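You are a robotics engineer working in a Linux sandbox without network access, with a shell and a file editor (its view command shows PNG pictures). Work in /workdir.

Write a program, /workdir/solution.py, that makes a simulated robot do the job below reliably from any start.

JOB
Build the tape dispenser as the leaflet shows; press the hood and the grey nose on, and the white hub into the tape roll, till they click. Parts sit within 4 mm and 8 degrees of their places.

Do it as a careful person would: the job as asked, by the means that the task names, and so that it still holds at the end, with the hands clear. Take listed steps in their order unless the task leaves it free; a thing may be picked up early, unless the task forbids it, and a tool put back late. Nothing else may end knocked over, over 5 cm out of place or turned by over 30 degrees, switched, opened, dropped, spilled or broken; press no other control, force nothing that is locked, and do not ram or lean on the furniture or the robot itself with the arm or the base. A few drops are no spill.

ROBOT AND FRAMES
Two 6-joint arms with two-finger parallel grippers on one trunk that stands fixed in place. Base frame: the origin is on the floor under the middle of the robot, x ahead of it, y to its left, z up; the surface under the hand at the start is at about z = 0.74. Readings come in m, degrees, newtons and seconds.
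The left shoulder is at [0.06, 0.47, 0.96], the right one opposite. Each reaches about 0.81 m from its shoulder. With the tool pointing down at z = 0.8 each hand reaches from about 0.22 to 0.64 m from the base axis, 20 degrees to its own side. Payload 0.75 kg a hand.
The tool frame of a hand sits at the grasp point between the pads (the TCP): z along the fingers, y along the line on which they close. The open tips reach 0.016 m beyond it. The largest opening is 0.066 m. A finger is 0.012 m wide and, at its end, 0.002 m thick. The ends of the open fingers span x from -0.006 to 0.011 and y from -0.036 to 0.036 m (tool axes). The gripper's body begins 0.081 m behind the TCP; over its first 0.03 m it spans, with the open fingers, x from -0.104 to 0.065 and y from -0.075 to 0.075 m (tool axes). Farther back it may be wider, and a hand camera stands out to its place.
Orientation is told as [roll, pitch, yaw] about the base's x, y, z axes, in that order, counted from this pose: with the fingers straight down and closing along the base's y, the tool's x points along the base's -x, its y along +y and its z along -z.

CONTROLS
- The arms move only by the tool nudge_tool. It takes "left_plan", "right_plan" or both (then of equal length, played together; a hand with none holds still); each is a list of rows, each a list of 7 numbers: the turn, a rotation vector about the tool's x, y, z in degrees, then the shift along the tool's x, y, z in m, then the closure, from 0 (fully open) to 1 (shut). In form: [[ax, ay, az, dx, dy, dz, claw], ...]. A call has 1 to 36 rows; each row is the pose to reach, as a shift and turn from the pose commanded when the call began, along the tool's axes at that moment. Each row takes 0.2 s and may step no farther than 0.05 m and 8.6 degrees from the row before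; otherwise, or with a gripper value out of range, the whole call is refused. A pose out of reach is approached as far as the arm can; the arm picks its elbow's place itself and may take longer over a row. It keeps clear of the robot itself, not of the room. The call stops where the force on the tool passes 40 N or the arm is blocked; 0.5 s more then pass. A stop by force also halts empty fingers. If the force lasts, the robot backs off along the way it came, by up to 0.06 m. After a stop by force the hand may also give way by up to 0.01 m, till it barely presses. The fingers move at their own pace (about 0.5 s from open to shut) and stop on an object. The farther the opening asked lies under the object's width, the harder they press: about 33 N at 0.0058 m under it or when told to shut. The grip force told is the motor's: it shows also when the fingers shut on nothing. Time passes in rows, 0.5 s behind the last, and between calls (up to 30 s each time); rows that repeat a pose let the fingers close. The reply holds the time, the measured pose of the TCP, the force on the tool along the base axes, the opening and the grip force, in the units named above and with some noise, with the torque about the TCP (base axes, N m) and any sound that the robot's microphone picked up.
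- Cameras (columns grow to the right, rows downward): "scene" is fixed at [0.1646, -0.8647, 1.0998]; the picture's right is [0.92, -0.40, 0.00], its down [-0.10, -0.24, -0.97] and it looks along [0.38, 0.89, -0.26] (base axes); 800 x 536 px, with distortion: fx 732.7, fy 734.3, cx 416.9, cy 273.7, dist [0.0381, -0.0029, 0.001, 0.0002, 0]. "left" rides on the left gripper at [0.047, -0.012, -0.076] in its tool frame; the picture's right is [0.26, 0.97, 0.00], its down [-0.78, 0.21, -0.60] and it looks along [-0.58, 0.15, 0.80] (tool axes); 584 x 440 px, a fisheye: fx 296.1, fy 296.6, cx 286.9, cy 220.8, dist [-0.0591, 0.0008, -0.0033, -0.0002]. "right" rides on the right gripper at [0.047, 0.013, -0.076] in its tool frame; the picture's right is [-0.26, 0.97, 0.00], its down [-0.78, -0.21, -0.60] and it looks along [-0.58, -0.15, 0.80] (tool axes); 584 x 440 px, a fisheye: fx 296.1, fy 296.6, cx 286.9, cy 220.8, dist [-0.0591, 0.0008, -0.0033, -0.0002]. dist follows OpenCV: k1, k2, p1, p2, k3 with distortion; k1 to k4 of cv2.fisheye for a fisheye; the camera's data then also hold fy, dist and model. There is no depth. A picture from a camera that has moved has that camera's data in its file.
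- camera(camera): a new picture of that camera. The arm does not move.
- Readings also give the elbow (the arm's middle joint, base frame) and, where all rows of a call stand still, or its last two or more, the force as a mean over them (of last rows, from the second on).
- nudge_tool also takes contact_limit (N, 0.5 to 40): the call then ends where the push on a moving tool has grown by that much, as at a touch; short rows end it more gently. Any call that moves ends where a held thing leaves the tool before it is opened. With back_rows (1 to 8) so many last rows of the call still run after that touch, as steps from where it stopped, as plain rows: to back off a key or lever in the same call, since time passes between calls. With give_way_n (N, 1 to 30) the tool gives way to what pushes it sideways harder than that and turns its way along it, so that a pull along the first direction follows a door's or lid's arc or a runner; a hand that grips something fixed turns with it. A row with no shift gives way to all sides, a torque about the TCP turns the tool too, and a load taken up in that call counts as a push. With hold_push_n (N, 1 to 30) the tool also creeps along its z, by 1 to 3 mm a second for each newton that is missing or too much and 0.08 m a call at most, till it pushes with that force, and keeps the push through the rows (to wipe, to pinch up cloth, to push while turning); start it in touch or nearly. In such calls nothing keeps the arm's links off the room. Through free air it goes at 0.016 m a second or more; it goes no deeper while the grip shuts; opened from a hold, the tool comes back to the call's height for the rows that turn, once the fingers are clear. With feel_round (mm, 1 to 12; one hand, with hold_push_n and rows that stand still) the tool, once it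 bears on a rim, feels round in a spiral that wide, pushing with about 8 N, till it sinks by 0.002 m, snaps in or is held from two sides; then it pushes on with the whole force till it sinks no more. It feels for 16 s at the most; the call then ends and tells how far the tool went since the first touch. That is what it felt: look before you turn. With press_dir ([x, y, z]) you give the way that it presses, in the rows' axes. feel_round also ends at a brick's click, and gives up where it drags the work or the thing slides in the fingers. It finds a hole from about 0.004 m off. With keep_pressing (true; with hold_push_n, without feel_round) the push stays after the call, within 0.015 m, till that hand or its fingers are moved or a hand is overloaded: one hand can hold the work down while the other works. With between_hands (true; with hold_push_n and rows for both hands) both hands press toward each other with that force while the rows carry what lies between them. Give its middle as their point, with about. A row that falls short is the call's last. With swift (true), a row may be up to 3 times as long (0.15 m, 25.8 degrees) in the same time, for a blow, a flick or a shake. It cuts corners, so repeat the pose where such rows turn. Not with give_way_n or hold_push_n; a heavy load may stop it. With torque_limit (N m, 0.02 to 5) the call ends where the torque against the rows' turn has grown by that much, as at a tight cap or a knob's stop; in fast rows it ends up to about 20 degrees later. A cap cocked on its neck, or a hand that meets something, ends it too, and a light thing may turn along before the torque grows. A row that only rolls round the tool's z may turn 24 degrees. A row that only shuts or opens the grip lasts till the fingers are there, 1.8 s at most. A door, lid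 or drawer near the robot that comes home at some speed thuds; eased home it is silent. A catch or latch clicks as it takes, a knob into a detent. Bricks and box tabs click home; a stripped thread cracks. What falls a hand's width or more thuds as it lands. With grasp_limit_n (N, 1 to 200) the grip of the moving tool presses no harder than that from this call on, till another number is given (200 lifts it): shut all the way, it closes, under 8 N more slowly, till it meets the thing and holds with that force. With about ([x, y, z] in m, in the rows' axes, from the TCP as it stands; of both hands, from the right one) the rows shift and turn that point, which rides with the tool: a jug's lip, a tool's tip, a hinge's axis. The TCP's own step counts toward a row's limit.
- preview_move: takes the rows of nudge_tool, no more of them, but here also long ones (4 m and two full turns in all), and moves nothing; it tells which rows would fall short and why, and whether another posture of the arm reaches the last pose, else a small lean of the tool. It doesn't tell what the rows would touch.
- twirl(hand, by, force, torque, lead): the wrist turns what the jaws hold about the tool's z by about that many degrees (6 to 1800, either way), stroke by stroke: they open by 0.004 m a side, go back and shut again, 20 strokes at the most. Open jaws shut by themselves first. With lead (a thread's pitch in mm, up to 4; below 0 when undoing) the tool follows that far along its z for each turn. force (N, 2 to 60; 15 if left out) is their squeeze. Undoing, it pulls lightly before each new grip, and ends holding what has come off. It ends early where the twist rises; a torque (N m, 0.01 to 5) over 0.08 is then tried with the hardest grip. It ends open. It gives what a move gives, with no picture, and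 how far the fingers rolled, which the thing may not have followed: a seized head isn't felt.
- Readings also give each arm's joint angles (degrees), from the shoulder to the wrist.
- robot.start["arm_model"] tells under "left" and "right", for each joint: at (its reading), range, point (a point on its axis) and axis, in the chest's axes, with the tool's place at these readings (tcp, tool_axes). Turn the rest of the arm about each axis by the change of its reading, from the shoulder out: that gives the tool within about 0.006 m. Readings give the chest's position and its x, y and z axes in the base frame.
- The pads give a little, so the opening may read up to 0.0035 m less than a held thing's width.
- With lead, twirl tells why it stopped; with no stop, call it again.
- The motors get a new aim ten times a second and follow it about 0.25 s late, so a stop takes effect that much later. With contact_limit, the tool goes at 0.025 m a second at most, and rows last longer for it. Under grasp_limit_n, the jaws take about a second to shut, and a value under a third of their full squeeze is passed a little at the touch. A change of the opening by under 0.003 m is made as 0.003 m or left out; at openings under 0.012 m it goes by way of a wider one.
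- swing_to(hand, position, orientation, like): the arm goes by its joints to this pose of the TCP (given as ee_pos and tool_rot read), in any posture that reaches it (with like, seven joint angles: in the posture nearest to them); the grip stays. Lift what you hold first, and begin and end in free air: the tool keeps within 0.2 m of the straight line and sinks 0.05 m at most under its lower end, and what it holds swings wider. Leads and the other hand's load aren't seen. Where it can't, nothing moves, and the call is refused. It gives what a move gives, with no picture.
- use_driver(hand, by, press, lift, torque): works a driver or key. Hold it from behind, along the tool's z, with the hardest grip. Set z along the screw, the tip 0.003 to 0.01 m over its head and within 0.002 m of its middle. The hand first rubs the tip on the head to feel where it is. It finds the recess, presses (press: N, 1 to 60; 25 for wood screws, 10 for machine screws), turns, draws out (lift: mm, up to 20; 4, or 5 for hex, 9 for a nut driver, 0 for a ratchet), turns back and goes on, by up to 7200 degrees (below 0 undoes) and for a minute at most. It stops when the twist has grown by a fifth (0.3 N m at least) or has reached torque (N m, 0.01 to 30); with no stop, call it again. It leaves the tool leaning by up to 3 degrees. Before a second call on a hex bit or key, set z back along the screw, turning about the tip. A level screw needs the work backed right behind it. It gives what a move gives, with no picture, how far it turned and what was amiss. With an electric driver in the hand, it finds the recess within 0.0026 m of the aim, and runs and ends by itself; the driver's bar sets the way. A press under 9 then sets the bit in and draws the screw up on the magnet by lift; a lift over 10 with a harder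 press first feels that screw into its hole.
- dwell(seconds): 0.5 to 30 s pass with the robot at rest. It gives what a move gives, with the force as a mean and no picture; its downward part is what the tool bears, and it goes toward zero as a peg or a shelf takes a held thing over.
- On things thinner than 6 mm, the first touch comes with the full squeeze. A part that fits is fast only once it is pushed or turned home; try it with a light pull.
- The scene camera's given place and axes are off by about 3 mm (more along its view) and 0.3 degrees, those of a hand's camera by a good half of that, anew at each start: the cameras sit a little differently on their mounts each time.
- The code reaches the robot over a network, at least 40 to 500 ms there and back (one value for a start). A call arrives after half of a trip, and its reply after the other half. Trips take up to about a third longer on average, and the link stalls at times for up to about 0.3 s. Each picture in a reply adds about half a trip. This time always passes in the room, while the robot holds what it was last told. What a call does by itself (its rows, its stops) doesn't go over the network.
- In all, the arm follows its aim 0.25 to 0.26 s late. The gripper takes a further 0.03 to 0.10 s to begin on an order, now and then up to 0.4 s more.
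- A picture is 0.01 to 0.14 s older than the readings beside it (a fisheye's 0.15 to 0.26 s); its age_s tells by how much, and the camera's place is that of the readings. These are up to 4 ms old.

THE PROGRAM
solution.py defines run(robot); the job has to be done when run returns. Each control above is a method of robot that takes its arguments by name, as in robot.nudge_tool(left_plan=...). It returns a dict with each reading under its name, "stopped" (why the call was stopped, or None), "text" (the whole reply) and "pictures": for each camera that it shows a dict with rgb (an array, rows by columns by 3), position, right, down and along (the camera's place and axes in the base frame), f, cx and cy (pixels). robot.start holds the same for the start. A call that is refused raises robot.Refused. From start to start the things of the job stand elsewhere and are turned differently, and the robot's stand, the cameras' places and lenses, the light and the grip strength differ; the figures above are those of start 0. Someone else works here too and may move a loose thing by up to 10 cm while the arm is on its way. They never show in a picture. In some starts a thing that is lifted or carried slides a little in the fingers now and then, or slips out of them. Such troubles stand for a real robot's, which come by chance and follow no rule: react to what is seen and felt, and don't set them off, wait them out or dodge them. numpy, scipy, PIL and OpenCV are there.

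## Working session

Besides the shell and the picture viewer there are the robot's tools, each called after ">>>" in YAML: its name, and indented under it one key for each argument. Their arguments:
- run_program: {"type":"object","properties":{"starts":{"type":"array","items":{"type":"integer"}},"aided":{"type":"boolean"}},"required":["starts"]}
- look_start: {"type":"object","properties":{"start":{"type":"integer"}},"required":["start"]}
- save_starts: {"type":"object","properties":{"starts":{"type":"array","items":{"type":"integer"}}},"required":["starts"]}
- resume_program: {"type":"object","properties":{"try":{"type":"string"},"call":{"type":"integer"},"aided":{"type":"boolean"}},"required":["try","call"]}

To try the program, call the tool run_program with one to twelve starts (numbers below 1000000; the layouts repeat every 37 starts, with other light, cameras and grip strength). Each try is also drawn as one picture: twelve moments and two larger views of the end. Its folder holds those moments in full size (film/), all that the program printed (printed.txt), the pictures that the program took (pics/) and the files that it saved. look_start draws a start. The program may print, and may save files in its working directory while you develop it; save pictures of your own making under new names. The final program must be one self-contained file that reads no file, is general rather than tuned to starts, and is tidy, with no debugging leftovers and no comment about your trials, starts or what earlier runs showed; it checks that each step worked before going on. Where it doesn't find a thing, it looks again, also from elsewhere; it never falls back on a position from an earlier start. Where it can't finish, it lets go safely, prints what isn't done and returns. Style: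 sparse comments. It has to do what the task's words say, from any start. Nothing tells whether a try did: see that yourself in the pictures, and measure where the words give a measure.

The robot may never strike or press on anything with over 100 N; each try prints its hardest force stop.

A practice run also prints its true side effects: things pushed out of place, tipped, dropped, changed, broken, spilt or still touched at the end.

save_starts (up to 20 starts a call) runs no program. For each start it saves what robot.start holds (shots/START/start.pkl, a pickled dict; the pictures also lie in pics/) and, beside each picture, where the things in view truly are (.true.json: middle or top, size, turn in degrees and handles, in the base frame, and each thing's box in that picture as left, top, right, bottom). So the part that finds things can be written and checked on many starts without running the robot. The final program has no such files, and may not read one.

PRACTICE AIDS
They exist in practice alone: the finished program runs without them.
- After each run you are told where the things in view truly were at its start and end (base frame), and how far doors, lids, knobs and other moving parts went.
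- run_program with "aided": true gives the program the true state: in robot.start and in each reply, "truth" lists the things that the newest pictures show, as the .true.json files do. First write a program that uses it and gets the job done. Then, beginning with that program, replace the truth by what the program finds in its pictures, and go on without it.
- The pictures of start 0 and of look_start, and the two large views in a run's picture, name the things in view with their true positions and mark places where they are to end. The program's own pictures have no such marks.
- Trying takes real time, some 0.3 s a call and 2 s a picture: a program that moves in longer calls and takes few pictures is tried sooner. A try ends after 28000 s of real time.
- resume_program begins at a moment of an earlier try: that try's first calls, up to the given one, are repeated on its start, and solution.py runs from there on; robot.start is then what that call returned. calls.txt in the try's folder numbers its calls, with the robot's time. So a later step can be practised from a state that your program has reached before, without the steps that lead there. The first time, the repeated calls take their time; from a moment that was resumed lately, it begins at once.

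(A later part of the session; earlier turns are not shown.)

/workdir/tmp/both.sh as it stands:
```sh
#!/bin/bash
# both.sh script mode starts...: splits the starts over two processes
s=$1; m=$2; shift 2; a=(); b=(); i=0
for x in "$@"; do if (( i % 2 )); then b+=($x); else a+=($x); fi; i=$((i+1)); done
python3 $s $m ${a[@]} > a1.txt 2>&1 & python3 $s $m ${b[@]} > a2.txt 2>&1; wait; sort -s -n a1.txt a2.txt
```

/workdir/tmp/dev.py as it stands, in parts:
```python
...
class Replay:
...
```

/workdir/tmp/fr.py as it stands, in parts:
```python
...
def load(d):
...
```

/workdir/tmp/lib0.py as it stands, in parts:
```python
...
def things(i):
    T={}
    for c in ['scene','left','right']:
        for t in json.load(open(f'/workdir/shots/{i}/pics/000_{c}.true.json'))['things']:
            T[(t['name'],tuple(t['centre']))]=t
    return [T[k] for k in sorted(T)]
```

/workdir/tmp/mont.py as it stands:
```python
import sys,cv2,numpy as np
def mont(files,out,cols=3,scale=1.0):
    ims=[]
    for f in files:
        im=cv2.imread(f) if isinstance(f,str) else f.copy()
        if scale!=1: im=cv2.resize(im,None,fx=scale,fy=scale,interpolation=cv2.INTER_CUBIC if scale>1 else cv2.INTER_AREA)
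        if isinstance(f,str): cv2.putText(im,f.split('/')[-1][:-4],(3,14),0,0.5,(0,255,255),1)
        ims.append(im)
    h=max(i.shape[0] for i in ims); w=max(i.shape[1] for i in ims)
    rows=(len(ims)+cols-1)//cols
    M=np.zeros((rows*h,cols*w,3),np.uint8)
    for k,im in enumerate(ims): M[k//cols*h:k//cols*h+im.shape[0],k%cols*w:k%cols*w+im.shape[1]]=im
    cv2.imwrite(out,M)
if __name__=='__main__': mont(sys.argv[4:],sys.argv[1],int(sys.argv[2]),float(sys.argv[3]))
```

```bash
cd /workdir && cp -r src versions/v4 && t=runs/018_start116/trace.txt; n=$(grep -n "inspect nose" $t | head -1 | cut -d: -f1); sed -n "$((n-8)),\$p" $t | sed -e 's/np.float64//g' -e 's/  */ /g' | cut -c1-150 | grep -v "survey\|candidates" | head -150
```

```text
#118/p37 press 3.5 [-8. -5.6 7.5] [ 0.53 -60.57 44.57] 
#119/p37 press 7.0 [10.8 5.5 13.9] [ 0.72 -60.45 44.28] 
#120/p37 press 10.5 [ 4.7 2.7 15.1] [ 0.7 -60.65 44.07] 
#121/p37 press 14.0 [-9.1 -5.5 16.4] [ 0.26 -61.11 44.08] 
#122/p37 press 17.5 [-4.9 -2.7 20.2] [ -0.01 -61.22 44.01] 
#123/p37 press 21.0 [20.51 12.89 23.6 ] [ 0.14 -61.79 42.93] snap
#127/p38 confirm 0.61 440 [-0.04 0.07 -0.03 0.07 0.74 0.15] loc 0.62
#127/p38 seated [-0.04 -0.06 -0.03 0.07 0.74 -0. ] True
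#133/p40 inspect nose 2 ((1.13), 0.5, 242, array([ -0.07, -0.22, 1.71, -0.38, -137.49, -3.57]))
#133/p40 nose route 1.2 0 [('right', 25, False, 'seat', 30)]
#135/p41 confirm 0.54 133 [ 1.4 0.17 0.24 0.25 0.63 -0.25] loc 0.56
#138/p42 at grasp [-0.42 0. 0.51 0.23 -0.02 -0.04]
#140/p43 grip 0.48 76 [-0.83 -0.47 1. -0.45 -0.06 0.08] loc 0.76 gap 0.0243
#142/p44 grip 0.66 153 SLID [ 0.59 -0.14 -1.51 0.12 -1.44 0.5 ] loc 0.59 gap 0.0243
#142/p44 nose route 1.2 1 [('right', 25, False, 'seat', 31)]
#146/p45 grip 0.49 160 SLID [ 3.32 0.17 -2.74 1.02 -12.37 0.24] loc 0.58 gap 0.0243
#148/p46 grip 0.42 162 [-0.01 -0.02 -0.11 0. -0.05 0. ] loc 0.56 gap 0.0243
#148/p46 hover [ 1.36 -0.16 19.18 0.25 -0.22 -0.34] foot [1.46 0.18] servo [1.62 0.47 4.91]
#150/p47 grip 0.46 162 [ 0.07 -0.06 -0.02 0.01 -0.02 -0.01] loc 0.57 gap 0.0243
#150/p47 hover [ 0.15 -0.87 18.98 0.31 -0.09 -0.16] foot [0.19 0.84] servo [ 1.23 -0.58 4.49]
#151/p47 sunk [ 2.34 2.35 16.74 1.19 -0.08 -0.43] [-13.5 -9.89 16.8 ] 
#152/p47 sunk [ 3.46 3.63 16.8 1.38 -0.55 -0.51] [-5.6 -5.9 16.9] 
#153/p47 sunk [ 2.53 3.48 15.58 1.32 -0.5 -0.81] [-0.39 -0.55 12.19] 
#156/p48 grip 0.63 164 SLID [-2.33 0.58 -1.11 -2.15 -3.94 -0.9 ] loc 0.57 gap 0.0243
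#156/p48 hover [ 3.21 -7.18 15.78 -4.13 -2.6 -0.69] foot [3.9 8.24] servo [ 3.55 -6.44 2.15]
#158/p49 grip 0.67 204 SLID [ 3.44 -0.28 -5.45 0.36 5.67 -0.12] loc 0.57 gap 0.0243
#158/p49 hover [ 2.16 -6.79 20.65 5.79 0.01 0.01] foot [2.16 5.57] servo [ 3.08 -4.06 0.5 ]
#160/p50 grip 0.64 162 [-0.02 -0.02 -0.07 -0.09 -0.02 0.03] loc 0.59 gap 0.0243
#160/p50 hover [-0.14 -1.6 21.06 0.56 -0.49 -0.2 ] foot [0.06 1.52] servo [ 1.34 -0.94 6.92]
#162/p51 grip 0.59 161 [-0.09 0. -0.11 -0.05 -0.25 -0.02] loc 0.58 gap 0.0243
#162/p51 hover [ 2.12 -0.86 20.73 0.26 -0.35 -0.43] foot [2.26 0.9 ] servo [ 3.22 -0.68 6.5 ]
#164/p52 grip 0.64 216 SLID [ 0.9 -0.09 -1.95 0.16 -1.35 0.25] loc 0.58 gap 0.0243
#164/p52 hover [ 2.34 -1.33 22.53 -0.93 -0.3 -0.31] foot [2.45 1.6 ] servo [ 3.12 -1.11 6.31]
#166/p53 grip 0.64 173 SLID [-0.61 0.02 0.11 -0.03 -1.44 0.19] loc 0.57 gap 0.0243
#166/p53 hover [ 2.36 -0.8 21.36 -0.93 -0.35 -0.24] foot [2.48 1.06] servo [ 3.42 -1.1 7.42]
#167/p53 sunk [ 3.86 0.99 20.16 0.7 -0.64 -0.36] [-9.6 -6.3 30.2] 
#168/p53 sunk [ 4.12 1.87 19.38 1.2 -0.97 -0.46] [ -8.2 -10.7 31.5] 
#169/p53 sunk [ 4.5 3.53 18.49 -1.17 0.7 -3.61] [ 0.68 0.88 12.85] 
#172/p54 grip 0.61 214 SLID [-0.1 0.19 -0.86 -0.14 -0.77 -0.26] loc 0.6 gap 0.0243
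#172/p54 hover [ 5.1 -0.34 20.02 -0.4 -0.61 -0.12] foot [5.25 0.45] servo [ 3.46 -1.67 5.09]
#174/p55 grip 0.55 165 [ 0.11 -0.07 -0.08 -0.01 0.03 0.04] loc 0.59 gap 0.0243
#174/p55 hover [ 2.91 -0.3 19.74 0.48 -0.76 -0.18] foot [3.1 0.24] servo [ 3.49 -0.24 5.29]
#176/p56 grip 0.53 164 [ 0.03 0.02 -0.17 -0.03 -0.18 0.01] loc 0.58 gap 0.0243
#176/p56 hover [ 2.24 0.24 19.52 0.25 -0.65 -0.13] foot [2.4 0.32] servo [3.38 0.14 5.26]
#178/p57 grip 0.55 163 [ 0.11 -0.01 -0.17 -0. -0.02 0.02] loc 0.58 gap 0.0243
#178/p57 hover [ 1.31 -0.11 19.38 0.41 -0.54 -0.17] foot [1.45 0.05] servo [ 2.47 -0.22 5.01]
#180/p58 grip 0.53 164 [ 0.1 0.02 -0.16 -0.01 -0.13 0. ] loc 0.58 gap 0.0246
#180/p58 hover [ 0.71 0.12 18.97 0.37 -0.44 -0.19] foot [0.83 0.24] servo [1.58 0.17 4.55]
#181/p58 sunk [ 2.87 4.78 16.46 0.74 -0.89 0.05] [-11.7 -9.59 26.9 ] 
#182/p58 sunk [ 3.18 4.75 16.23 1.15 -0.83 -0.04] [-2.7 1.1 27.9] 
#183/p58 sunk [ 6.98 7.69 14.96 -1.42 1.7 -5.41] [-1.51 0.89 13.08] 
#186/p59 grip 0.55 167 SLID [-1.35 0.06 2.67 -0.15 6.73 0.31] loc 0.59 gap 0.0243
#186/p59 hover [-3.51 3.65 11.96 6.73 -0.4 1.1 ] foot [3.61 5.41] servo [-2.92 4.03 1.67]
#188/p60 grip 0.47 157 [ 0.05 -0.03 0.01 -0.09 0.23 0.02] loc 0.53 gap 0.0243
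#188/p60 hover [-6.92 5.72 13.97 0.16 -0.35 1.29] foot [7.04 6.04] servo [-5.73 5.24 -0.15]
#190/p61 grip 0.48 156 [ 0.06 0.01 0.09 -0. 0.24 -0.08] loc 0.54 gap 0.0243
#190/p61 hover [-3.21 3. 13.13 0.45 0.06 0.78] foot [3.34 3.27] servo [-2.48 2.92 -1.25]
#192/p62 grip 0.51 156 [-0.09 0.06 -0.08 -0.03 -0.14 -0.01] loc 0.57 gap 0.0243
#192/p62 hover [-2.24 1.63 13.75 0.02 0.05 0.07] foot [2.26 1.65] servo [-1.49 1.46 -0.46]
#194/p63 grip 0.52 157 [-0.02 0.01 -0.11 -0.06 -0.08 0. ] loc 0.58 gap 0.0246
#194/p63 hover [-1.23 0.8 14.07 0.14 0.11 -0.14] foot [1.27 0.86] servo [-0.24 0.98 -0.27]
#195/p63 sunk [ 3.19 5.07 11.95 0.54 -0.53 0.27] [-16.2 -5.09 12.2 ] 
#196/p63 sunk [ 3.32 4.89 11.58 1.1 -0.44 -0.43] [10.9 7.8 16.4] 
#197/p63 sunk [ 4.87 6.2 10.18 0.54 -0.9 -3.95] [ 0.6 1.74 12.02] 
Trying again, as the nose does not go in.
#198/p63 TROUBLE the nose does not go in
#200/p64 grip 0.5 157 [-0.08 0.03 0.37 0.3 0.92 -0.24] loc 0.58 gap 0.0243
Trying again, as the nose is out of reach.
#200/p64 TROUBLE the nose is out of reach
#202/p65 grip 0.49 156 [-0.05 -0.1 0.19 0.29 0.18 -0.36] loc 0.61 gap 0.0243
#204/p66 grip 0.56 158 SLID [-4.06 0.28 5.58 -0.1 -4.81 0.12] loc 0.6 gap 0.0243
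#209/p67 grip 0.41 159 [-0.16 0.02 -0.04 -0.07 0.05 0.07] loc 0.56 gap 0.0243
#214/p68 confirm 0.45 186 [ 0.27 -0.9 -0.36 0.68 1.21 -0.71] loc 0.51
#215/p68 nose route 1.2 0 [('right', 25, False, 'seat', 20)]
#217/p69 confirm 0.4 75 [ 0.94 -1.75 0.37 0.14 0.17 -0.03] loc 0.5
#220/p70 at grasp [-0.5 -0.11 1.84 0.06 0.04 0.35]
#224/p71 at grasp [ 0.32 -1.71 1.49 0.25 0.06 -0.28]
#226/p72 grip 0.56 152 [-2.33 -0.58 -2.12 -0.47 -0.03 -0.04] loc 0.54 gap 0.0243
#228/p73 grip 0.53 150 [ 0.01 -0.04 0.02 -0.01 -0.03 -0. ] loc 0.7 gap 0.0243
#228/p73 nose route 1.2 1 [('right', 25, False, 'seat', 20)]
#232/p74 grip 0.64 150 [-0.01 -0.18 0.05 -0.02 -0.09 0.01] loc 0.59 gap 0.0243
#234/p75 grip 0.62 150 [ 0.01 -0.16 -0.08 -0.03 -0.05 -0. ] loc 0.6 gap 0.0243
#234/p75 hover [-0.8 0.71 14.94 -0.11 -0.11 -0.37] foot [0.83 0.77] servo [0.2 0.71 0.66]
#236/p76 grip 0.61 149 [ 0.02 0.04 0.08 -0. -0.04 0.01] loc 0.58 gap 0.0243
#236/p76 hover [-1.69 0.55 14.48 0.16 -0.01 0.21] foot [1.71 0.63] servo [-0.98 0.5 0.53]
#238/p77 grip 0.63 149 [-0.02 -0.01 -0.05 -0.01 -0. -0. ] loc 0.59 gap 0.0243
#238/p77 hover [-0.13 0.38 14.07 -0.02 -0.34 -0.18] foot [0.08 0.41] servo [ 0.57 0.72 -0.13]
#239/p77 sunk [ 2.28 1.49 13.97 0.54 -0.58 0.01] [-10.6 -6.7 7. ] 
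#240/p77 sunk [ 2.93 1.72 13.6 0.94 -0.59 -0.14] [-3.7 -2.8 12. ] 
#241/p77 sunk [ 1.83 3.29 12.56 1.7 -0.75 -0.65] [ 0.27 -0.81 11.69] 
#244/p78 grip 0.65 151 [ 0.13 0.3 0.25 0.05 -0.02 -0.05] loc 0.55 gap 0.0243
#244/p78 hover [-1.66 -8.08 13.56 -0.85 0.32 0.91] foot [1.86 8.46] servo [-0.68 -6.94 -0.63]
#246/p79 grip 0.63 151 [-0.14 0.12 0.25 -0.03 -0.01 -0. ] loc 0.57 gap 0.0243
#246/p79 hover [ 0.2 -5.73 12.99 -0.58 0.31 0.34] foot [0.19 5.94] servo [ 0.9 -5.46 -0.73]
#248/p80 grip 0.67 149 [ 0.03 -0.2 -0.14 0. 0.09 -0.06] loc 0.57 gap 0.0243
#248/p80 hover [-0.81 -1.99 12.71 -0.11 0.11 0.26] foot [0.87 2.07] servo [ 0.25 -1.79 -1.51]
#250/p81 grip 0.66 150 [-0.02 0.05 0.1 -0.02 0.02 0.03] loc 0.57 gap 0.0243
#250/p81 hover [-0.41 -1.4 12.53 -0.14 0.07 -0.22] foot [0.46 1.48] servo [ 0.13 -0.97 -1.5 ]
#252/p82 grip 0.65 151 [-0.05 0.08 0.08 -0.01 0.06 -0. ] loc 0.58 gap 0.0243
#252/p82 hover [-0.92 -0.64 12.43 -0.24 -0.07 -0.1 ] foot [0.92 0.71] servo [-0.51 -0.34 -1.58]
#253/p82 sunk [ 1.27 0.33 12.29 0.7 0. -0.09] [-12.1 -8.79 14.3 ] 
#254/p82 sunk [ 2.03 0.82 12.1 0.68 -0.52 0.11] [ 7.8 1.4 18.1] 
#255/p82 sunk [ 1.41 1.62 11.72 0.27 -0.91 -2.3 ] [ 0.9 -0.45 11.87] 
#258/p83 grip 0.65 151 [ 0.05 -0.07 -0.04 -0.02 -0.03 0.02] loc 0.58 gap 0.0243
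#258/p83 hover [-1.56 3.18 11.7 0.11 0.5 0.63] foot [1.77 3.34] servo [-2. 3.96 -2.84]
#260/p84 grip 0.65 149 [ 0.07 -0.15 -0.27 -0.03 0.05 0.04] loc 0.56 gap 0.0243
#260/p84 hover [-3.26 1.83 12.19 0.21 0.58 0.14] foot [3.41 1.91] servo [-2.23 2.23 -2.36]
#262/p85 grip 0.63 149 [ 0.01 0.08 0.04 0. -0.09 0.04] loc 0.57 gap 0.0243
#262/p85 hover [-1.77 0.49 12.24 -0.19 0.08 0.06] foot [1.79 0.46] servo [-1.05 0.52 -2.07]
#264/p86 grip 0.65 151 [-0.04 0.08 0. -0.02 0.07 0.02] loc 0.57 gap 0.0243
#264/p86 hover [-1.32 -0.61 12.26 0.14 0.12 -0.03] foot [1.35 0.58] servo [-0.57 0.02 -2.15]
#266/p87 grip 0.65 150 [ 0.07 -0.03 -0.19 -0.02 0.09 0.01] loc 0.57 gap 0.0243
#266/p87 hover [-2.52 -0.29 12.51 -0.15 0.15 -0.04] foot [2.56 0.33] servo [-1.67 -0.11 -1.82]
#268/p88 grip 0.66 151 [ 0.1 -0.11 -0.23 -0.01 0. 0.02] loc 0.6 gap 0.0243
#268/p88 hover [-1.09 0.08 12.58 -0. 0.1 0.18] foot [1.14 0.12] servo [-0.39 0.48 -2.03]
#269/p88 sunk [ 0.6 1.27 12.55 0.36 -0.26 0.25] [ 0.7 -2.5 15.4] 
#270/p88 sunk [ 1.19 1.67 12.2 0.66 -0.35 0.25] [ 3.3 -1.8 18.5] 
#271/p88 sunk [-0.27 1.17 11.93 0.97 -1.28 -1.09] [ 1.75 0.9 11.86] 
#274/p89 grip 0.62 150 [ 0.06 0.1 0. 0.01 -0.08 0.03] loc 0.57 gap 0.0243
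#274/p89 hover [-3.44 3.54 11.82 -0.34 0.85 -0.21] foot [3.66 3.51] servo [-4.36 1.82 -2.35]
#276/p90 grip 0.65 151 [-0.02 0.1 -0.03 -0.02 0.09 0.02] loc 0.56 gap 0.0243
#276/p90 hover [-3.03 0.1 12.33 -0.23 0.54 0.1 ] foot [3.17 0.07] servo [-2.36 0.65 -1.87]
#278/p91 grip 0.64 150 [ 0.09 -0.03 -0.21 0.01 0.06 -0.01] loc 0.58 gap 0.0243
#278/p91 hover [-1.96 0.03 12.54 -0.11 0.16 0.09] foot [2.01 0.03] servo [-1.32 0.33 -2.01]
#280/p92 grip 0.66 150 [ 0.06 -0.09 -0.12 -0. -0.04 -0.01] loc 0.58 gap 0.0243
#280/p92 hover [-1.18 -1.03 12.84 -0.17 0.19 -0.32] foot [1.26 1.14] servo [-0.37 -0.9 -1.61]
#282/p93 grip 0.63 150 [-0.07 0.19 0.14 -0.03 0.03 0.02] loc 0.59 gap 0.0243
#282/p93 hover [-1.69 0.18 12.39 -0.07 0.16 0.13] foot [1.75 0.19] servo [-1.27 0.53 -1.81]
#284/p94 grip 0.64 151 [ 0.05 -0.15 -0.11 -0.03 -0.03 -0.01] loc 0.6 gap 0.0243
#284/p94 hover [-1.16 0.23 12.51 0.04 -0.07 0.1 ] foot [1.16 0.26] servo [-0.24 0.53 -1.96]
#285/p94 sunk [ 1.44 2.74 11.97 0.81 -0.61 0.18] [-4.6 -5. 11. ] 
#286/p94 sunk [ 1.66 2.73 11.76 1.02 -0.7 0.08] [10.6 5.3 17.4] 
#287/p94 sunk [ 1.82 3.25 11.75 0.37 -0.51 -3.15] [ 1.23 0.21 11.86] 
Trying again, as the nose does not go in.
#288/p94 TROUBLE the nose does not go in
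#290/p95 grip 0.66 151 [ 0.35 0.2 -0.85 -0.42 0.15 -0.04] loc 0.58 gap 0.0243
#290/p95 nose route 0.8 1 [('right', 25, False, 'seat', 20)]
#293/p96 grip 0.64 151 [ 0.08 -0.06 -0.13 -0.01 0.02 -0.02] loc 0.59 gap 0.0243
#295/p97 grip 0.64 153 [ 0.04 0.01 -0.1 -0.02 0.03 -0.04] loc 0.61 gap 0.0243
#295/p97 hover [10.36 1.79 31.4 2.4 -2.43 -1.77] foot [11.17 2.71] servo [10.11 0.7 17.34]
#297/p98 grip 0.65 152 [ 0.07 -0.02 -0.16 0.02 0. -0.04] loc 0.6 gap 0.0243
#297/p98 hover [ 6.1 1.78 27.22 1.41 -1.7 -0.8 ] foot [6.59 2.26] servo [ 6.41 1.07 13. ]
#299/p99 grip 0.65 152 [-0.03 0.01 0.11 -0.05 -0.05 0. ] loc 0.6 gap 0.0243
#299/p99 hover [ 1.57 -0.14 17.45 0.42 -0.45 -0.49] foot [1.74 0.15] servo [ 2.19 -0.39 3.26]
#301/p100 grip 0.64 151 [ 0.11 -0.02 -0.31 -0.01 0.05 -0.02] loc 0.58 gap 0.0243
#301/p100 hover [ 1.41 1.23 18.98 0.77 -0.55 -0.26] foot [1.57 1.45] servo [2.28 0.93 4.42]
#303/p101 grip 0.64 149 [ 0.04 -0.03 -0.08 0.02 -0.01 -0.07] loc 0.58 gap 0.0243
#303/p101 hover [-0.47 0.42 15.74 0.32 -0.27 0.1 ] foot [0.43 0.52] servo [0.36 0.29 1.63]
#304/p101 sunk [ 0.78 1.8 13.94 0.61 -0.42 0.28] [-5.1 -4.4 10.5] 
#305/p101 sunk [ 1.67 2.34 13.42 0.95 -0.48 -0.28] [ 7.2 2.2 15.6] 
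```

```bash
cd /workdir/tmp && python3 rp.py 018_start116 130 135 140 146 150 238
```

```text
(no output)
```

View /workdir/tmp/o.png

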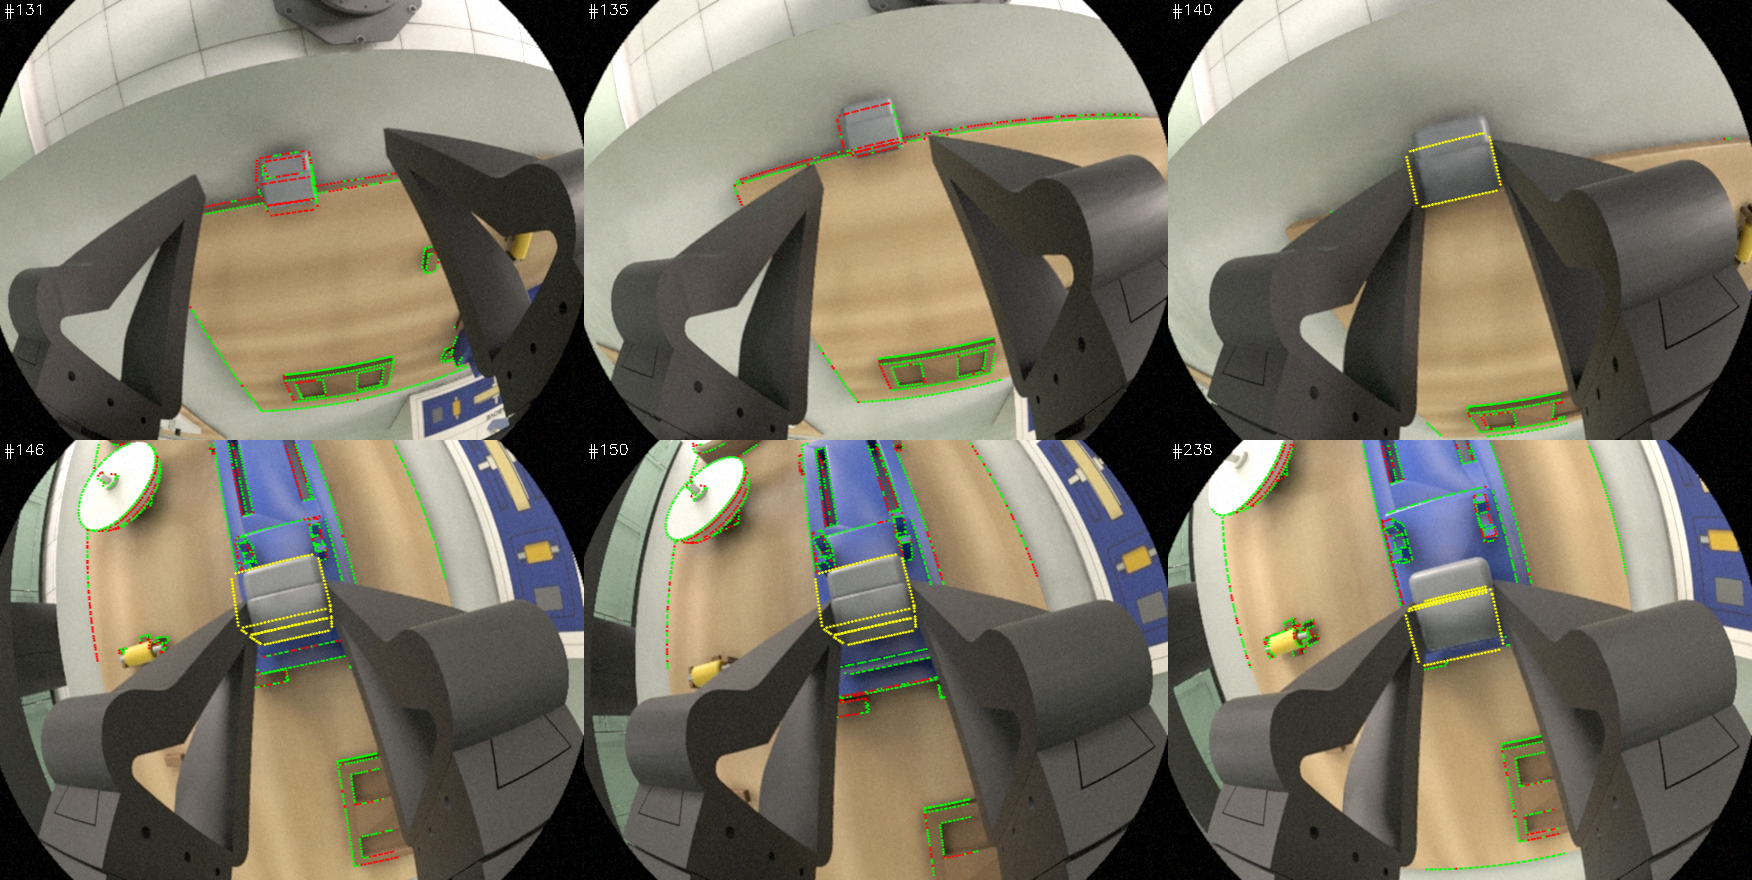

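```bash
cd /workdir && for s in 120 129 140; do echo "=== $s"; t=runs/018_start$s/trace.txt; n=$(grep -n "inspect nose" $t | head -1 | cut -d: -f1); m=$(grep -n "roller route" $t | head -1 | cut -d: -f1); grep "nose cand" $t | head -1 | sed -e 's/np.float64//g' -e 's/  */ /g'; sed -n "$n,${m}p" $t | sed -e 's/np.float64//g' -e 's/  */ /g' | cut -c1-130 | grep -v "survey\|candidates\|hover\|Trying\|press\|grip .*[0-9] \[" | awk '/sunk/{c++; if(c%3)next} {print}' | head -50; done
```

```text
=== 120
#18/p6 nose candidates [((1.14), 0.59, array([-149., -157., 8.])), ((0.42), 0.17, array([-81., 225., 12.])), ((0.34), 0.04, array([-110., 239., 13.]))]
#129/p38 inspect nose 2 ((1.23), 0.45, 381, array([-0.31, 0.4 , 0.06, -0.01, -0.01, -0.89]))
#129/p38 nose route 5.3 0 [('right', 25, False, 'seat', 60)]
#131/p39 confirm 0.03 176 [-0.72 1.67 0.16 0.19 -0.18 1.11] loc 0.46
#131/p39 TROUBLE the nose is not where it was
#137/p41 inspect nose 2 ((0.18), 0.03, 361, array([ -0.99, -1.63, -0.14, 0.02, -0.02, -179.35]))
#145/p45 inspect nose 2 ((1.26), 0.45, 380, array([-0.05, -0.01, 0.32, 0.02, -0. , -1.15]))
#145/p45 nose route 5.0 0 [('right', 25, False, 'seat', 50)]
#148/p46 confirm 0.54 153 [ 0.22 -0.22 0.1 -1.3 -1.11 0.53] loc 0.64
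#151/p47 at grasp [ 0.58 -1.22 -0.02 0.2 0.16 0.05]
#155/p49 nose route 2.7 1 [('right', 25, False, 'seat', 50)]
#173/p53 confirm 0.56 137 [-0.11 -0.54 -0.13 2.21 0.06 0.8 ] loc 0.56
#173/p53 seated [ 0.42 -0.5 -0.13 2.21 0.06 1.06] True
#173/p53 roller route 4.7 0 [('right', 14, False, 'seat', 31)]
=== 129
#20/p7 nose candidates [((1.01), 0.45, array([-202., -217., -1.])), ((0.53), 0.29, array([-194., -238., 6.])), ((0.36), 0.22, array([-191., -261., 8.]))]
#130/p40 inspect nose 2 ((0.84), 0.42, 326, array([-0.08, 0.51, -0.47, 0. , -0.02, 89.53]))
#130/p40 nose route 5.8 0 [('right', 25, False, 'seat', 70)]
#132/p41 confirm 0.47 118 [-0.18 0.11 0.16 -0.2 0.07 0.55] loc 0.64
#135/p42 at grasp [ 1.47 -0.16 -0.51 -0.11 0.61 -0.04]
#137/p43 grip 0.59 134 SLID [ -1.58 0.1 -1.88 -0.69 -12.44 0.11] loc 0.66 gap 0.0244
#139/p44 grip 0.69 160 SLID [-0.65 -0.09 0.56 -0.47 -2.03 -0.23] loc 0.73 gap 0.0244
#139/p44 nose route 3.2 1 [('right', 25, False, 'seat', 55)]
#150/p47 sunk [ 0.42 -1.08 14.19 1.99 -1.38 -0.33] [ 1.19 -0.26 12.2 ] 
#162/p51 sunk [ 0.27 -0.06 14.72 0.33 0.13 -0.76] [ 1.92 0.11 12.73] 
#174/p55 sunk [ 2.1 0.05 14.99 1.08 -0.55 -0.87] [ 3.25 0.37 12.53] 
#186/p59 sunk [ 1.59 -1.69 14.88 0.65 -0.02 -1.69] [ 3.44 0.55 12.53] 
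#187/p59 TROUBLE the nose does not go in
#190/p60 nose route 2.8 1 [('right', 25, False, 'seat', 55)]
#206/p66 sunk [ 2.98 -0.23 15.53 1.87 -0.63 -0.33] [ 3.6 1.36 12.35] 
#216/p69 sunk [ 0.74 -1.65 15.19 0.57 -0.03 -0.81] [ 2.39 -0.28 12.77] 
#226/p72 sunk [ 2.41 0.35 15.61 0.8 -0.62 -0.26] [ 3.59 0.66 12.67] 
#229/p73 grip 0.62 134 SLID [ 1.55 -0.11 -0.86 0.06 14. 0.46] loc 0.46 gap 0.0244
#242/p78 sunk [ 0.14 4. 5.54 1.24 -0.33 -0.61] [ 0.9 -3.06 13.18] 
#243/p78 TROUBLE the nose does not go in
#245/p79 nose route 3.7 1 [('right', 25, False, 'seat', 68)]
#261/p85 sunk [ 5.19 1.55 14.89 1.94 -0.55 -2.52] [ 3.05 -0.56 13.23] 
#277/p91 sunk [-0.95 1.71 15.2 -0.11 0.01 -3.32] [ 2.99 0.05 13.5 ] 
#287/p94 sunk [ 3.63 -3.08 4.01 0.54 0.2 -0.8 ] [9.4 0.48 7.2 ] 
#295/p96 sunk [ 3.16 -3.48 4.17 0.12 0.04 -0.12] [-17.53 -13.67 9.7 ] 
#296/p96 TROUBLE the nose does not go in
#298/p97 nose route 4.7 1 [('right', 25, False, 'seat', 67)]
#312/p102 sunk [ -7.96 -22.06 -23.94 0.63 0.3 3.16] [ 1.46 -1.2 12.45] 
#326/p103 confirm 0.18 106 [-2.85 0.68 1.03 -0.27 0.34 -0.58] loc 0.45
#326/p103 TROUBLE the nose is not where it was
#335/p105 inspect nose 2 ((0.19), 0.02, 359, array([ 0.04, 4.37, 7.95, -72.5 , -68.93, 67.41]))
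#345/p109 inspect nose 2 ((1.17), 0.62, 326, array([ -1.04, -3.98, -1.08, -2.21, -121.83, -132.44]))
#345/p109 nose route 3.4 0 [('right', 25, False, 'seat', 40)]
#347/p110 confirm 0.63 132 [ 0.22 0.17 -0.47 1.23 0.04 -0.24] loc 0.51
#350/p111 at grasp [-0.46 0.18 0.45 0.06 0.06 -0.11]
#354/p113 grip 0.77 153 SLID [ 0.76 -0.11 -0.06 0.26 3.43 0.2 ] loc 0.49 gap 0.0244
#354/p113 nose route 2.5 1 [('right', 25, False, 'seat', 36)]
#363/p115 sunk [ 0.78 0.62 1.94 0.25 -0.17 -0.04] [-10.11 -6.28 4.8 ] 
#372/p116 confirm 0.58 133 [ 1.52 -0.21 -0.49 0.27 -0.01 -0.25] loc 0.58
#372/p116 seated [ 1.53 -0.17 -0.49 0.27 -0.01 -0.21] True
#372/p116 roller route 5.5 0 [('left', 14, False, 'seat', 36)]
=== 140
#20/p7 nose candidates [((1.32), 0.58, array([ 18., -382., 3.])), ((0.52), 0.2, array([-191., -228., 8.])), ((1.32), 0.66, array([ 20., -386., -1.]))]
#184/p55 inspect nose 2 ((1.16), 0.63, 246, array([ 1.52, -4.5 , -6.21, 9.57, 3.4 , 0.79]))
#184/p55 nose route 6.1 0 [('right', 25, False, 'seat', 40)]
#187/p56 confirm 0.56 113 [ 1.41 -2.88 -0.51 -0.35 -0.18 -0.15] loc 0.55
#190/p57 at grasp [ 0.46 1.86 1.51 -0.25 -0.09 0.1 ]
#194/p58 at grasp [-0.23 0.86 0.77 -0.21 -0.09 0.12]
#196/p59 grip 0.77 118 SLID [-3.41 -0.65 6.61 -0.47 8.11 0.06] loc 0.53 gap 0.0244
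#198/p60 nose route 4.1 1 [('right', 25, False, 'seat', 32)]
#205/p62 grip 0.74 136 SLID [-1.8 -0. 4.06 -0.15 0.64 -0.04] loc 0.67 gap 0.0244
#221/p65 confirm 0.02 113 [ 1.07 0.97 0.04 -0.03 0.08 0.18] loc 0.67
#221/p65 TROUBLE the nose is not where it was
#228/p67 inspect nose 2 ((0.41), 0.03, 402, array([ -2.93, -2.59, 9.25, -92.89, -5.53, 3.14]))
#239/p71 inspect nose 2 ((1.06), 0.47, 429, array([-9.02, 4.23, 3.84, -8.05, 89.65, 2.23]))
#239/p71 nose route 10.8 0 [('right', 25, False, 'board', 40), ('right', 25, False, 'seat', 60)]
#244/p72 confirm 0.61 191 [ 1.78 0.09 0.12 -0.24 1.37 -0.2 ] loc 0.68
#247/p73 at grasp [ 0.96 -1.06 0.79 0.31 0.21 -0.12]
#251/p75 nose route 6.8 1 [('right', 25, False, 'board', 39), ('right', 25, False, 'seat', 40)]
#255/p76 grip 0.68 221 SLID [ 0.52 0.14 -2.68 -2.08 -0.85 -0.54] loc 0.8 gap 0.0244
#260/p77 confirm 0.63 203 [-1.04 -0.74 -1.44 -0.7 -0.8 0.59] loc 0.71
#260/p77 nose route 6.7 0 [('right', 25, False, 'seat', 70)]
#265/p78 confirm 0.44 113 [ 0.1 0.21 -0.89 -0.23 -0.41 -0.7 ] loc 0.67
#268/p79 at grasp [ 1.4 -2.75 1.45 0.43 0.15 -0.08]
#272/p80 at grasp [ 1.25 -0.87 1.72 0.45 0.13 0.04]
#274/p81 grip 0.55 161 SLID [ -2.49 -0.21 -1.14 1.37 -15.05 -0.25] loc 0.85 gap 0.0244
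#276/p82 nose route 3.9 1 [('right', 25, False, 'seat', 55)]
#286/p85 sunk [ 2.81 1.6 15.04 0.69 -0.18 -0.13] [-21.13 -12.55 10.8 ] 
#291/p86 grip 0.71 162 SLID [-1.34 0.25 0.15 -0.72 -0.93 2.24] loc 0.61 gap 0.0244
#298/p89 sunk [ 0.52 -0.64 15.04 0.48 0.06 -0.26] [-1.92 -7.4 20.4 ] 
#303/p90 grip 0.64 134 SLID [-0.95 -0.2 0.19 -0.4 6.64 0.83] loc 0.61 gap 0.0245
#312/p94 sunk [ 1.76 1.02 15.71 0.7 -0.2 -0.41] [-17.54 -15.46 19.9 ] 
#317/p95 grip 0.59 149 SLID [-3.54 0.13 3.24 -0.37 8.87 -0.49] loc 0.6 gap 0.0245
#328/p100 sunk [-0.51 2.52 16.76 0.93 -0.03 0.24] [-19.02 -10.56 20.3 ] 
#331/p100 TROUBLE the nose does not go in
#334/p101 nose route 5.8 1 [('right', 25, False, 'board', 24), ('right', 25, False, 'seat', 50)]
#338/p102 grip 0.49 217 SLID [ 4.22 0.29 -8.86 -0.07 25.36 1.13] loc 0.77 gap 0.0245
#343/p103 confirm 0.26 183 [ 0.3 -0.37 -0.14 0.07 0.47 1.28] loc 0.63
#343/p103 TROUBLE the nose is not where it was
#348/p105 inspect nose 2 ((1.38), 0.49, 355, array([ -0.56, 7.92, 0.38, -4.55, 179.93, 0.01]))
#348/p105 nose route 4.4 0 [('right', 25, False, 'seat', 50)]
#350/p106 confirm 0.59 144 [ 0.12 1.31 -1.01 -3.59 -0.96 1.05] loc 0.64
#353/p107 at grasp [-2.69 -0.99 -0.43 -0.05 -0.66 -0.44]
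#357/p108 at grasp [-1.31 0.51 -2.18 0.12 -0.09 -0.14]
#361/p110 nose route 2.3 1 [('right', 25, False, 'seat', 51)]
#366/p111 grip 0.75 166 SLID [-1.32 0.02 2.81 0.86 -4.18 0.12] loc 0.72 gap 0.0245
#368/p112 grip 0.78 167 SLID [-1.38 -0.05 1.27 -0.12 -2.48 -0.2 ] loc 0.7 gap 0.0245
#373/p114 sunk [-0.19 -0.42 4.67 -0.08 0.36 -0.18] [-16.22 -8.46 5.8 ] 
#380/p115 confirm 0.72 119 [ 0.43 0.57 -0.98 -0.34 -0.15 -0.62] loc 0.74
#380/p115 seated [-0.04 -0.05 -0.98 -0.34 -0.15 -0.68] True
#380/p115 roller route 5.0 0 [('left', 14, False, 'seat', 36)]
```

```bash
cd /workdir/tmp && cat lib0.py; python3 - <<'E'
from lib0 import things
import numpy as np
for i in range(40):
    for t in things(i):
        if 'nose' in t['name']: print(i,np.round(t['centre'],4).tolist(),t['yaw'],t['tilt'],end=' | ')
E
echo; ls ../runs/018_start116; python3 -c "
import json;print([t for t in json.load(open('/workdir/shots/5/pics/000_scene.true.json')) if 'nose' in str(t)])" 2>&1 | cut -c1-700
```

```text
import json,pickle,numpy as np
def things(i):
    T={}
    for c in ['scene','left','right']:
        for t in json.load(open(f'/workdir/shots/{i}/pics/000_{c}.true.json'))['things']:
            T[(t['name'],tuple(t['centre']))]=t
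    return [T[k] for k in sorted(T)]
0 [0.378, -0.308, 0.757] -19.0 90 | 1 [0.506, -0.276, 0.748] 10.0 90 | 2 [0.374, -0.131, 0.757] 0.0 90 | 3 [0.297, 0.087, 0.748] -130.0 90 | 4 [0.446, -0.277, 0.748] 119.0 90 | 5 [0.308, -0.253, 0.753] -179.0 115 | 6 [0.479, -0.177, 0.757] 25.0 90 | 7 [0.382, 0.017, 0.757] 128.0 90 | 8 [0.358, -0.258, 0.757] 35.0 90 | 9 [0.401, -0.177, 0.757] -33.0 90 | 10 [0.463, -0.396, 0.748] -75.0 90 | 11 [0.29, 0.064, 0.748] -8.0 90 | 12 [0.27, 0.048, 0.757] -157.0 90 | 13 [0.471, 0.112, 0.757] -66.0 90 | 14 [0.302, 0.062, 0.757] -99.0 90 | 15 [0.287, 0.015, 0.748] -14.0 90 | 16 [0.401, 0.003, 0.757] 92.0 90 | 17 [0.269, -0.239, 0.757] -170.0 90 | 18 [0.348, -0.186, 0.748] 22.0 90 | 19 [0.391, -0.353, 0.753] -83.0 116 | 20 [0.403, -0.181, 0.757] 94.0 90 | 21 [0.472, -0.193, 0.757] -55.0 90 | 22 [0.498, -0.109, 0.757] -31.0 90 | 23 [0.438, -0.038, 0.757] 60.0 90 | 24 [0.489, -0.129, 0.757] -102.0 90 | 25 [0.365, -0.352, 0.753] -96.0 90 | 26 [0.341, 0.158, 0.748] -174.0 90 | 27 [0.287, 0.045, 0.748] 37.0 90 | 28 [0.299, -0.27, 0.757] -118.0 90 | 29 [0.57, -0.354, 0.748] 115.0 90 | 30 [0.39, -0.052, 0.757] 78.0 90 | 31 [0.412, -0.146, 0.757] -27.0 90 | 32 [0.389, -0.181, 0.757] -86.0 90 | 33 [0.331, -0.253, 0.757] 176.0 90 | 34 [0.286, -0.247, 0.748] -36.0 90 | 35 [0.288, -0.216, 0.748] 179.0 90 | 36 [0.568, -0.309, 0.757] 6.0 90 | 37 [0.378, -0.308, 0.757] -19.0 90 | 38 [0.506, -0.276, 0.748] 10.0 90 | 39 [0.374, -0.131, 0.757] 0.0 90 | 
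calls.txt
film
film.png
log.pkl
pics
printed.txt
solution.py
trace.txt
[]
```

```bash
cd /workdir/tmp && cat > grabn.py <<'E'
"""saves every nose identification and in-hand view of runs to nose/RUN.pkl"""
from dev import *
import dev,io,contextlib
class Hit(BaseException): pass
def modern(o,seen):
    if id(o) in seen: return
    seen.add(id(o))
    if isinstance(o,(list,tuple)): [modern(x,seen) for x in o]
    elif isinstance(o,dict): [modern(x,seen) for x in o.values()]
    elif type(o).__name__ in('Shape','Prism','Hull','View'): o.__class__=getattr(dev,type(o).__name__); modern(o.__dict__,seen)
def slim(v):
    w=copy.copy(v); w.rgb=v.rgb.astype(np.uint8); w.side=v.arm and v.arm.side; w.arm=None; w.fit=None; w.hiding=list(v.hiding); return w
os.makedirs('nose',exist_ok=True)
for run in sys.argv[2:]:
    R=Replay(run); G={'__name__':'x'}; exec(compile(open(R.dir+'/solution.py').read(),'sol','exec'),G); G['Recorder'].save=lambda s,**k:None
    B=G['Bench']; old,oldg,oldr=B.identify,B.fit_grip,G['Planner'].route; out=dict(ident=[],grip=[]); V={}
    def state(b): return [(p.name,p.pose) for p in b.parts],b.furniture
    def identify(b,part,place,views,likely=()):
        f=old(b,part,place,views,likely)
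        if part is b.nose: out['ident'].append(dict(n=R.n,place=place,views=[V.setdefault(id(v),(v,slim(v)))[1] for v in views],likely=list(likely),state=state(b),got=f and (f.pose,f.score,f.quality)))
        return f
    def fit_grip(b,arm,view,*a):
        before=arm.held.grip; r=oldg(b,arm,view,*a)
        if arm.held is b.nose: out['grip'].append(dict(n=R.n,view=slim(view),mount=arm.mount,before=before,after=arm.held.grip,state=state(b),gap=arm.gap))
        return r
    def route(s,part,goals):
        if part.name=='roller' : raise Hit
        return oldr(s,part,goals)
    B.identify,B.fit_grip,G['Planner'].route=identify,fit_grip,route
    try:
        with contextlib.redirect_stdout(io.StringIO()): G['run'](R)
    except (Hit,EndOfLog): pass
    modern(out,set()); pickle.dump(out,open(f'nose/{run}.pkl','wb')); print(run,len(out['ident']),len(out['grip']),R.n,flush=True)
E
time ./both.sh grabn.py x $(cd ../runs; ls -d 018_* 015_*)
```

```text
Still running in the background as job /tmp/bash_jobs.1000/b69b9219fd9c (pid 6071).
```

```bash
cd /workdir; ls; ls tmp/nose 2>/dev/null; cat /tmp/bash_jobs.1000/b69b9219fd9c/rc; tail -n 20 tmp/a1.txt tmp/a2.txt; wc -l src/*
```

```text
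__pycache__
build.sh
pics
runs
shots
solution.py
src
start0
tmp
versions
015_start0.pkl
015_start1.pkl
015_start13.pkl
015_start16.pkl
015_start23.pkl
015_start26.pkl
015_start28.pkl
015_start6.pkl
018_start113.pkl
018_start114.pkl
018_start116.pkl
018_start118.pkl
018_start119.pkl
018_start120.pkl
018_start122.pkl
018_start129.pkl
018_start131.pkl
018_start135.pkl
018_start140.pkl
018_start147.pkl
0
==> tmp/a1.txt <==
015_start0 4 7 205
015_start13 4 8 186
015_start23 4 4 257
015_start28 4 9 232
018_start113 4 9 175
018_start116 58 166 815
018_start119 4 5 153
018_start122 4 11 236
018_start131 4 6 180
018_start140 10 37 380

==> tmp/a2.txt <==
015_start1 4 22 348
015_start16 4 10 262
015_start26 4 10 296
015_start6 4 6 175
018_start114 4 16 236
018_start118 11 8 203
018_start120 9 5 173
018_start129 9 64 372
018_start135 4 6 209
018_start147 4 8 219
   231 src/a_geom.py
    84 src/b_models.py
   301 src/c_vision.py
    70 src/d_kin.py
   280 src/e_arm.py
   147 src/f_parts.py
   289 src/g_bench.py
   310 src/h_plan.py
   126 src/i_find.py
   325 src/j_job.py
  2163 total
```

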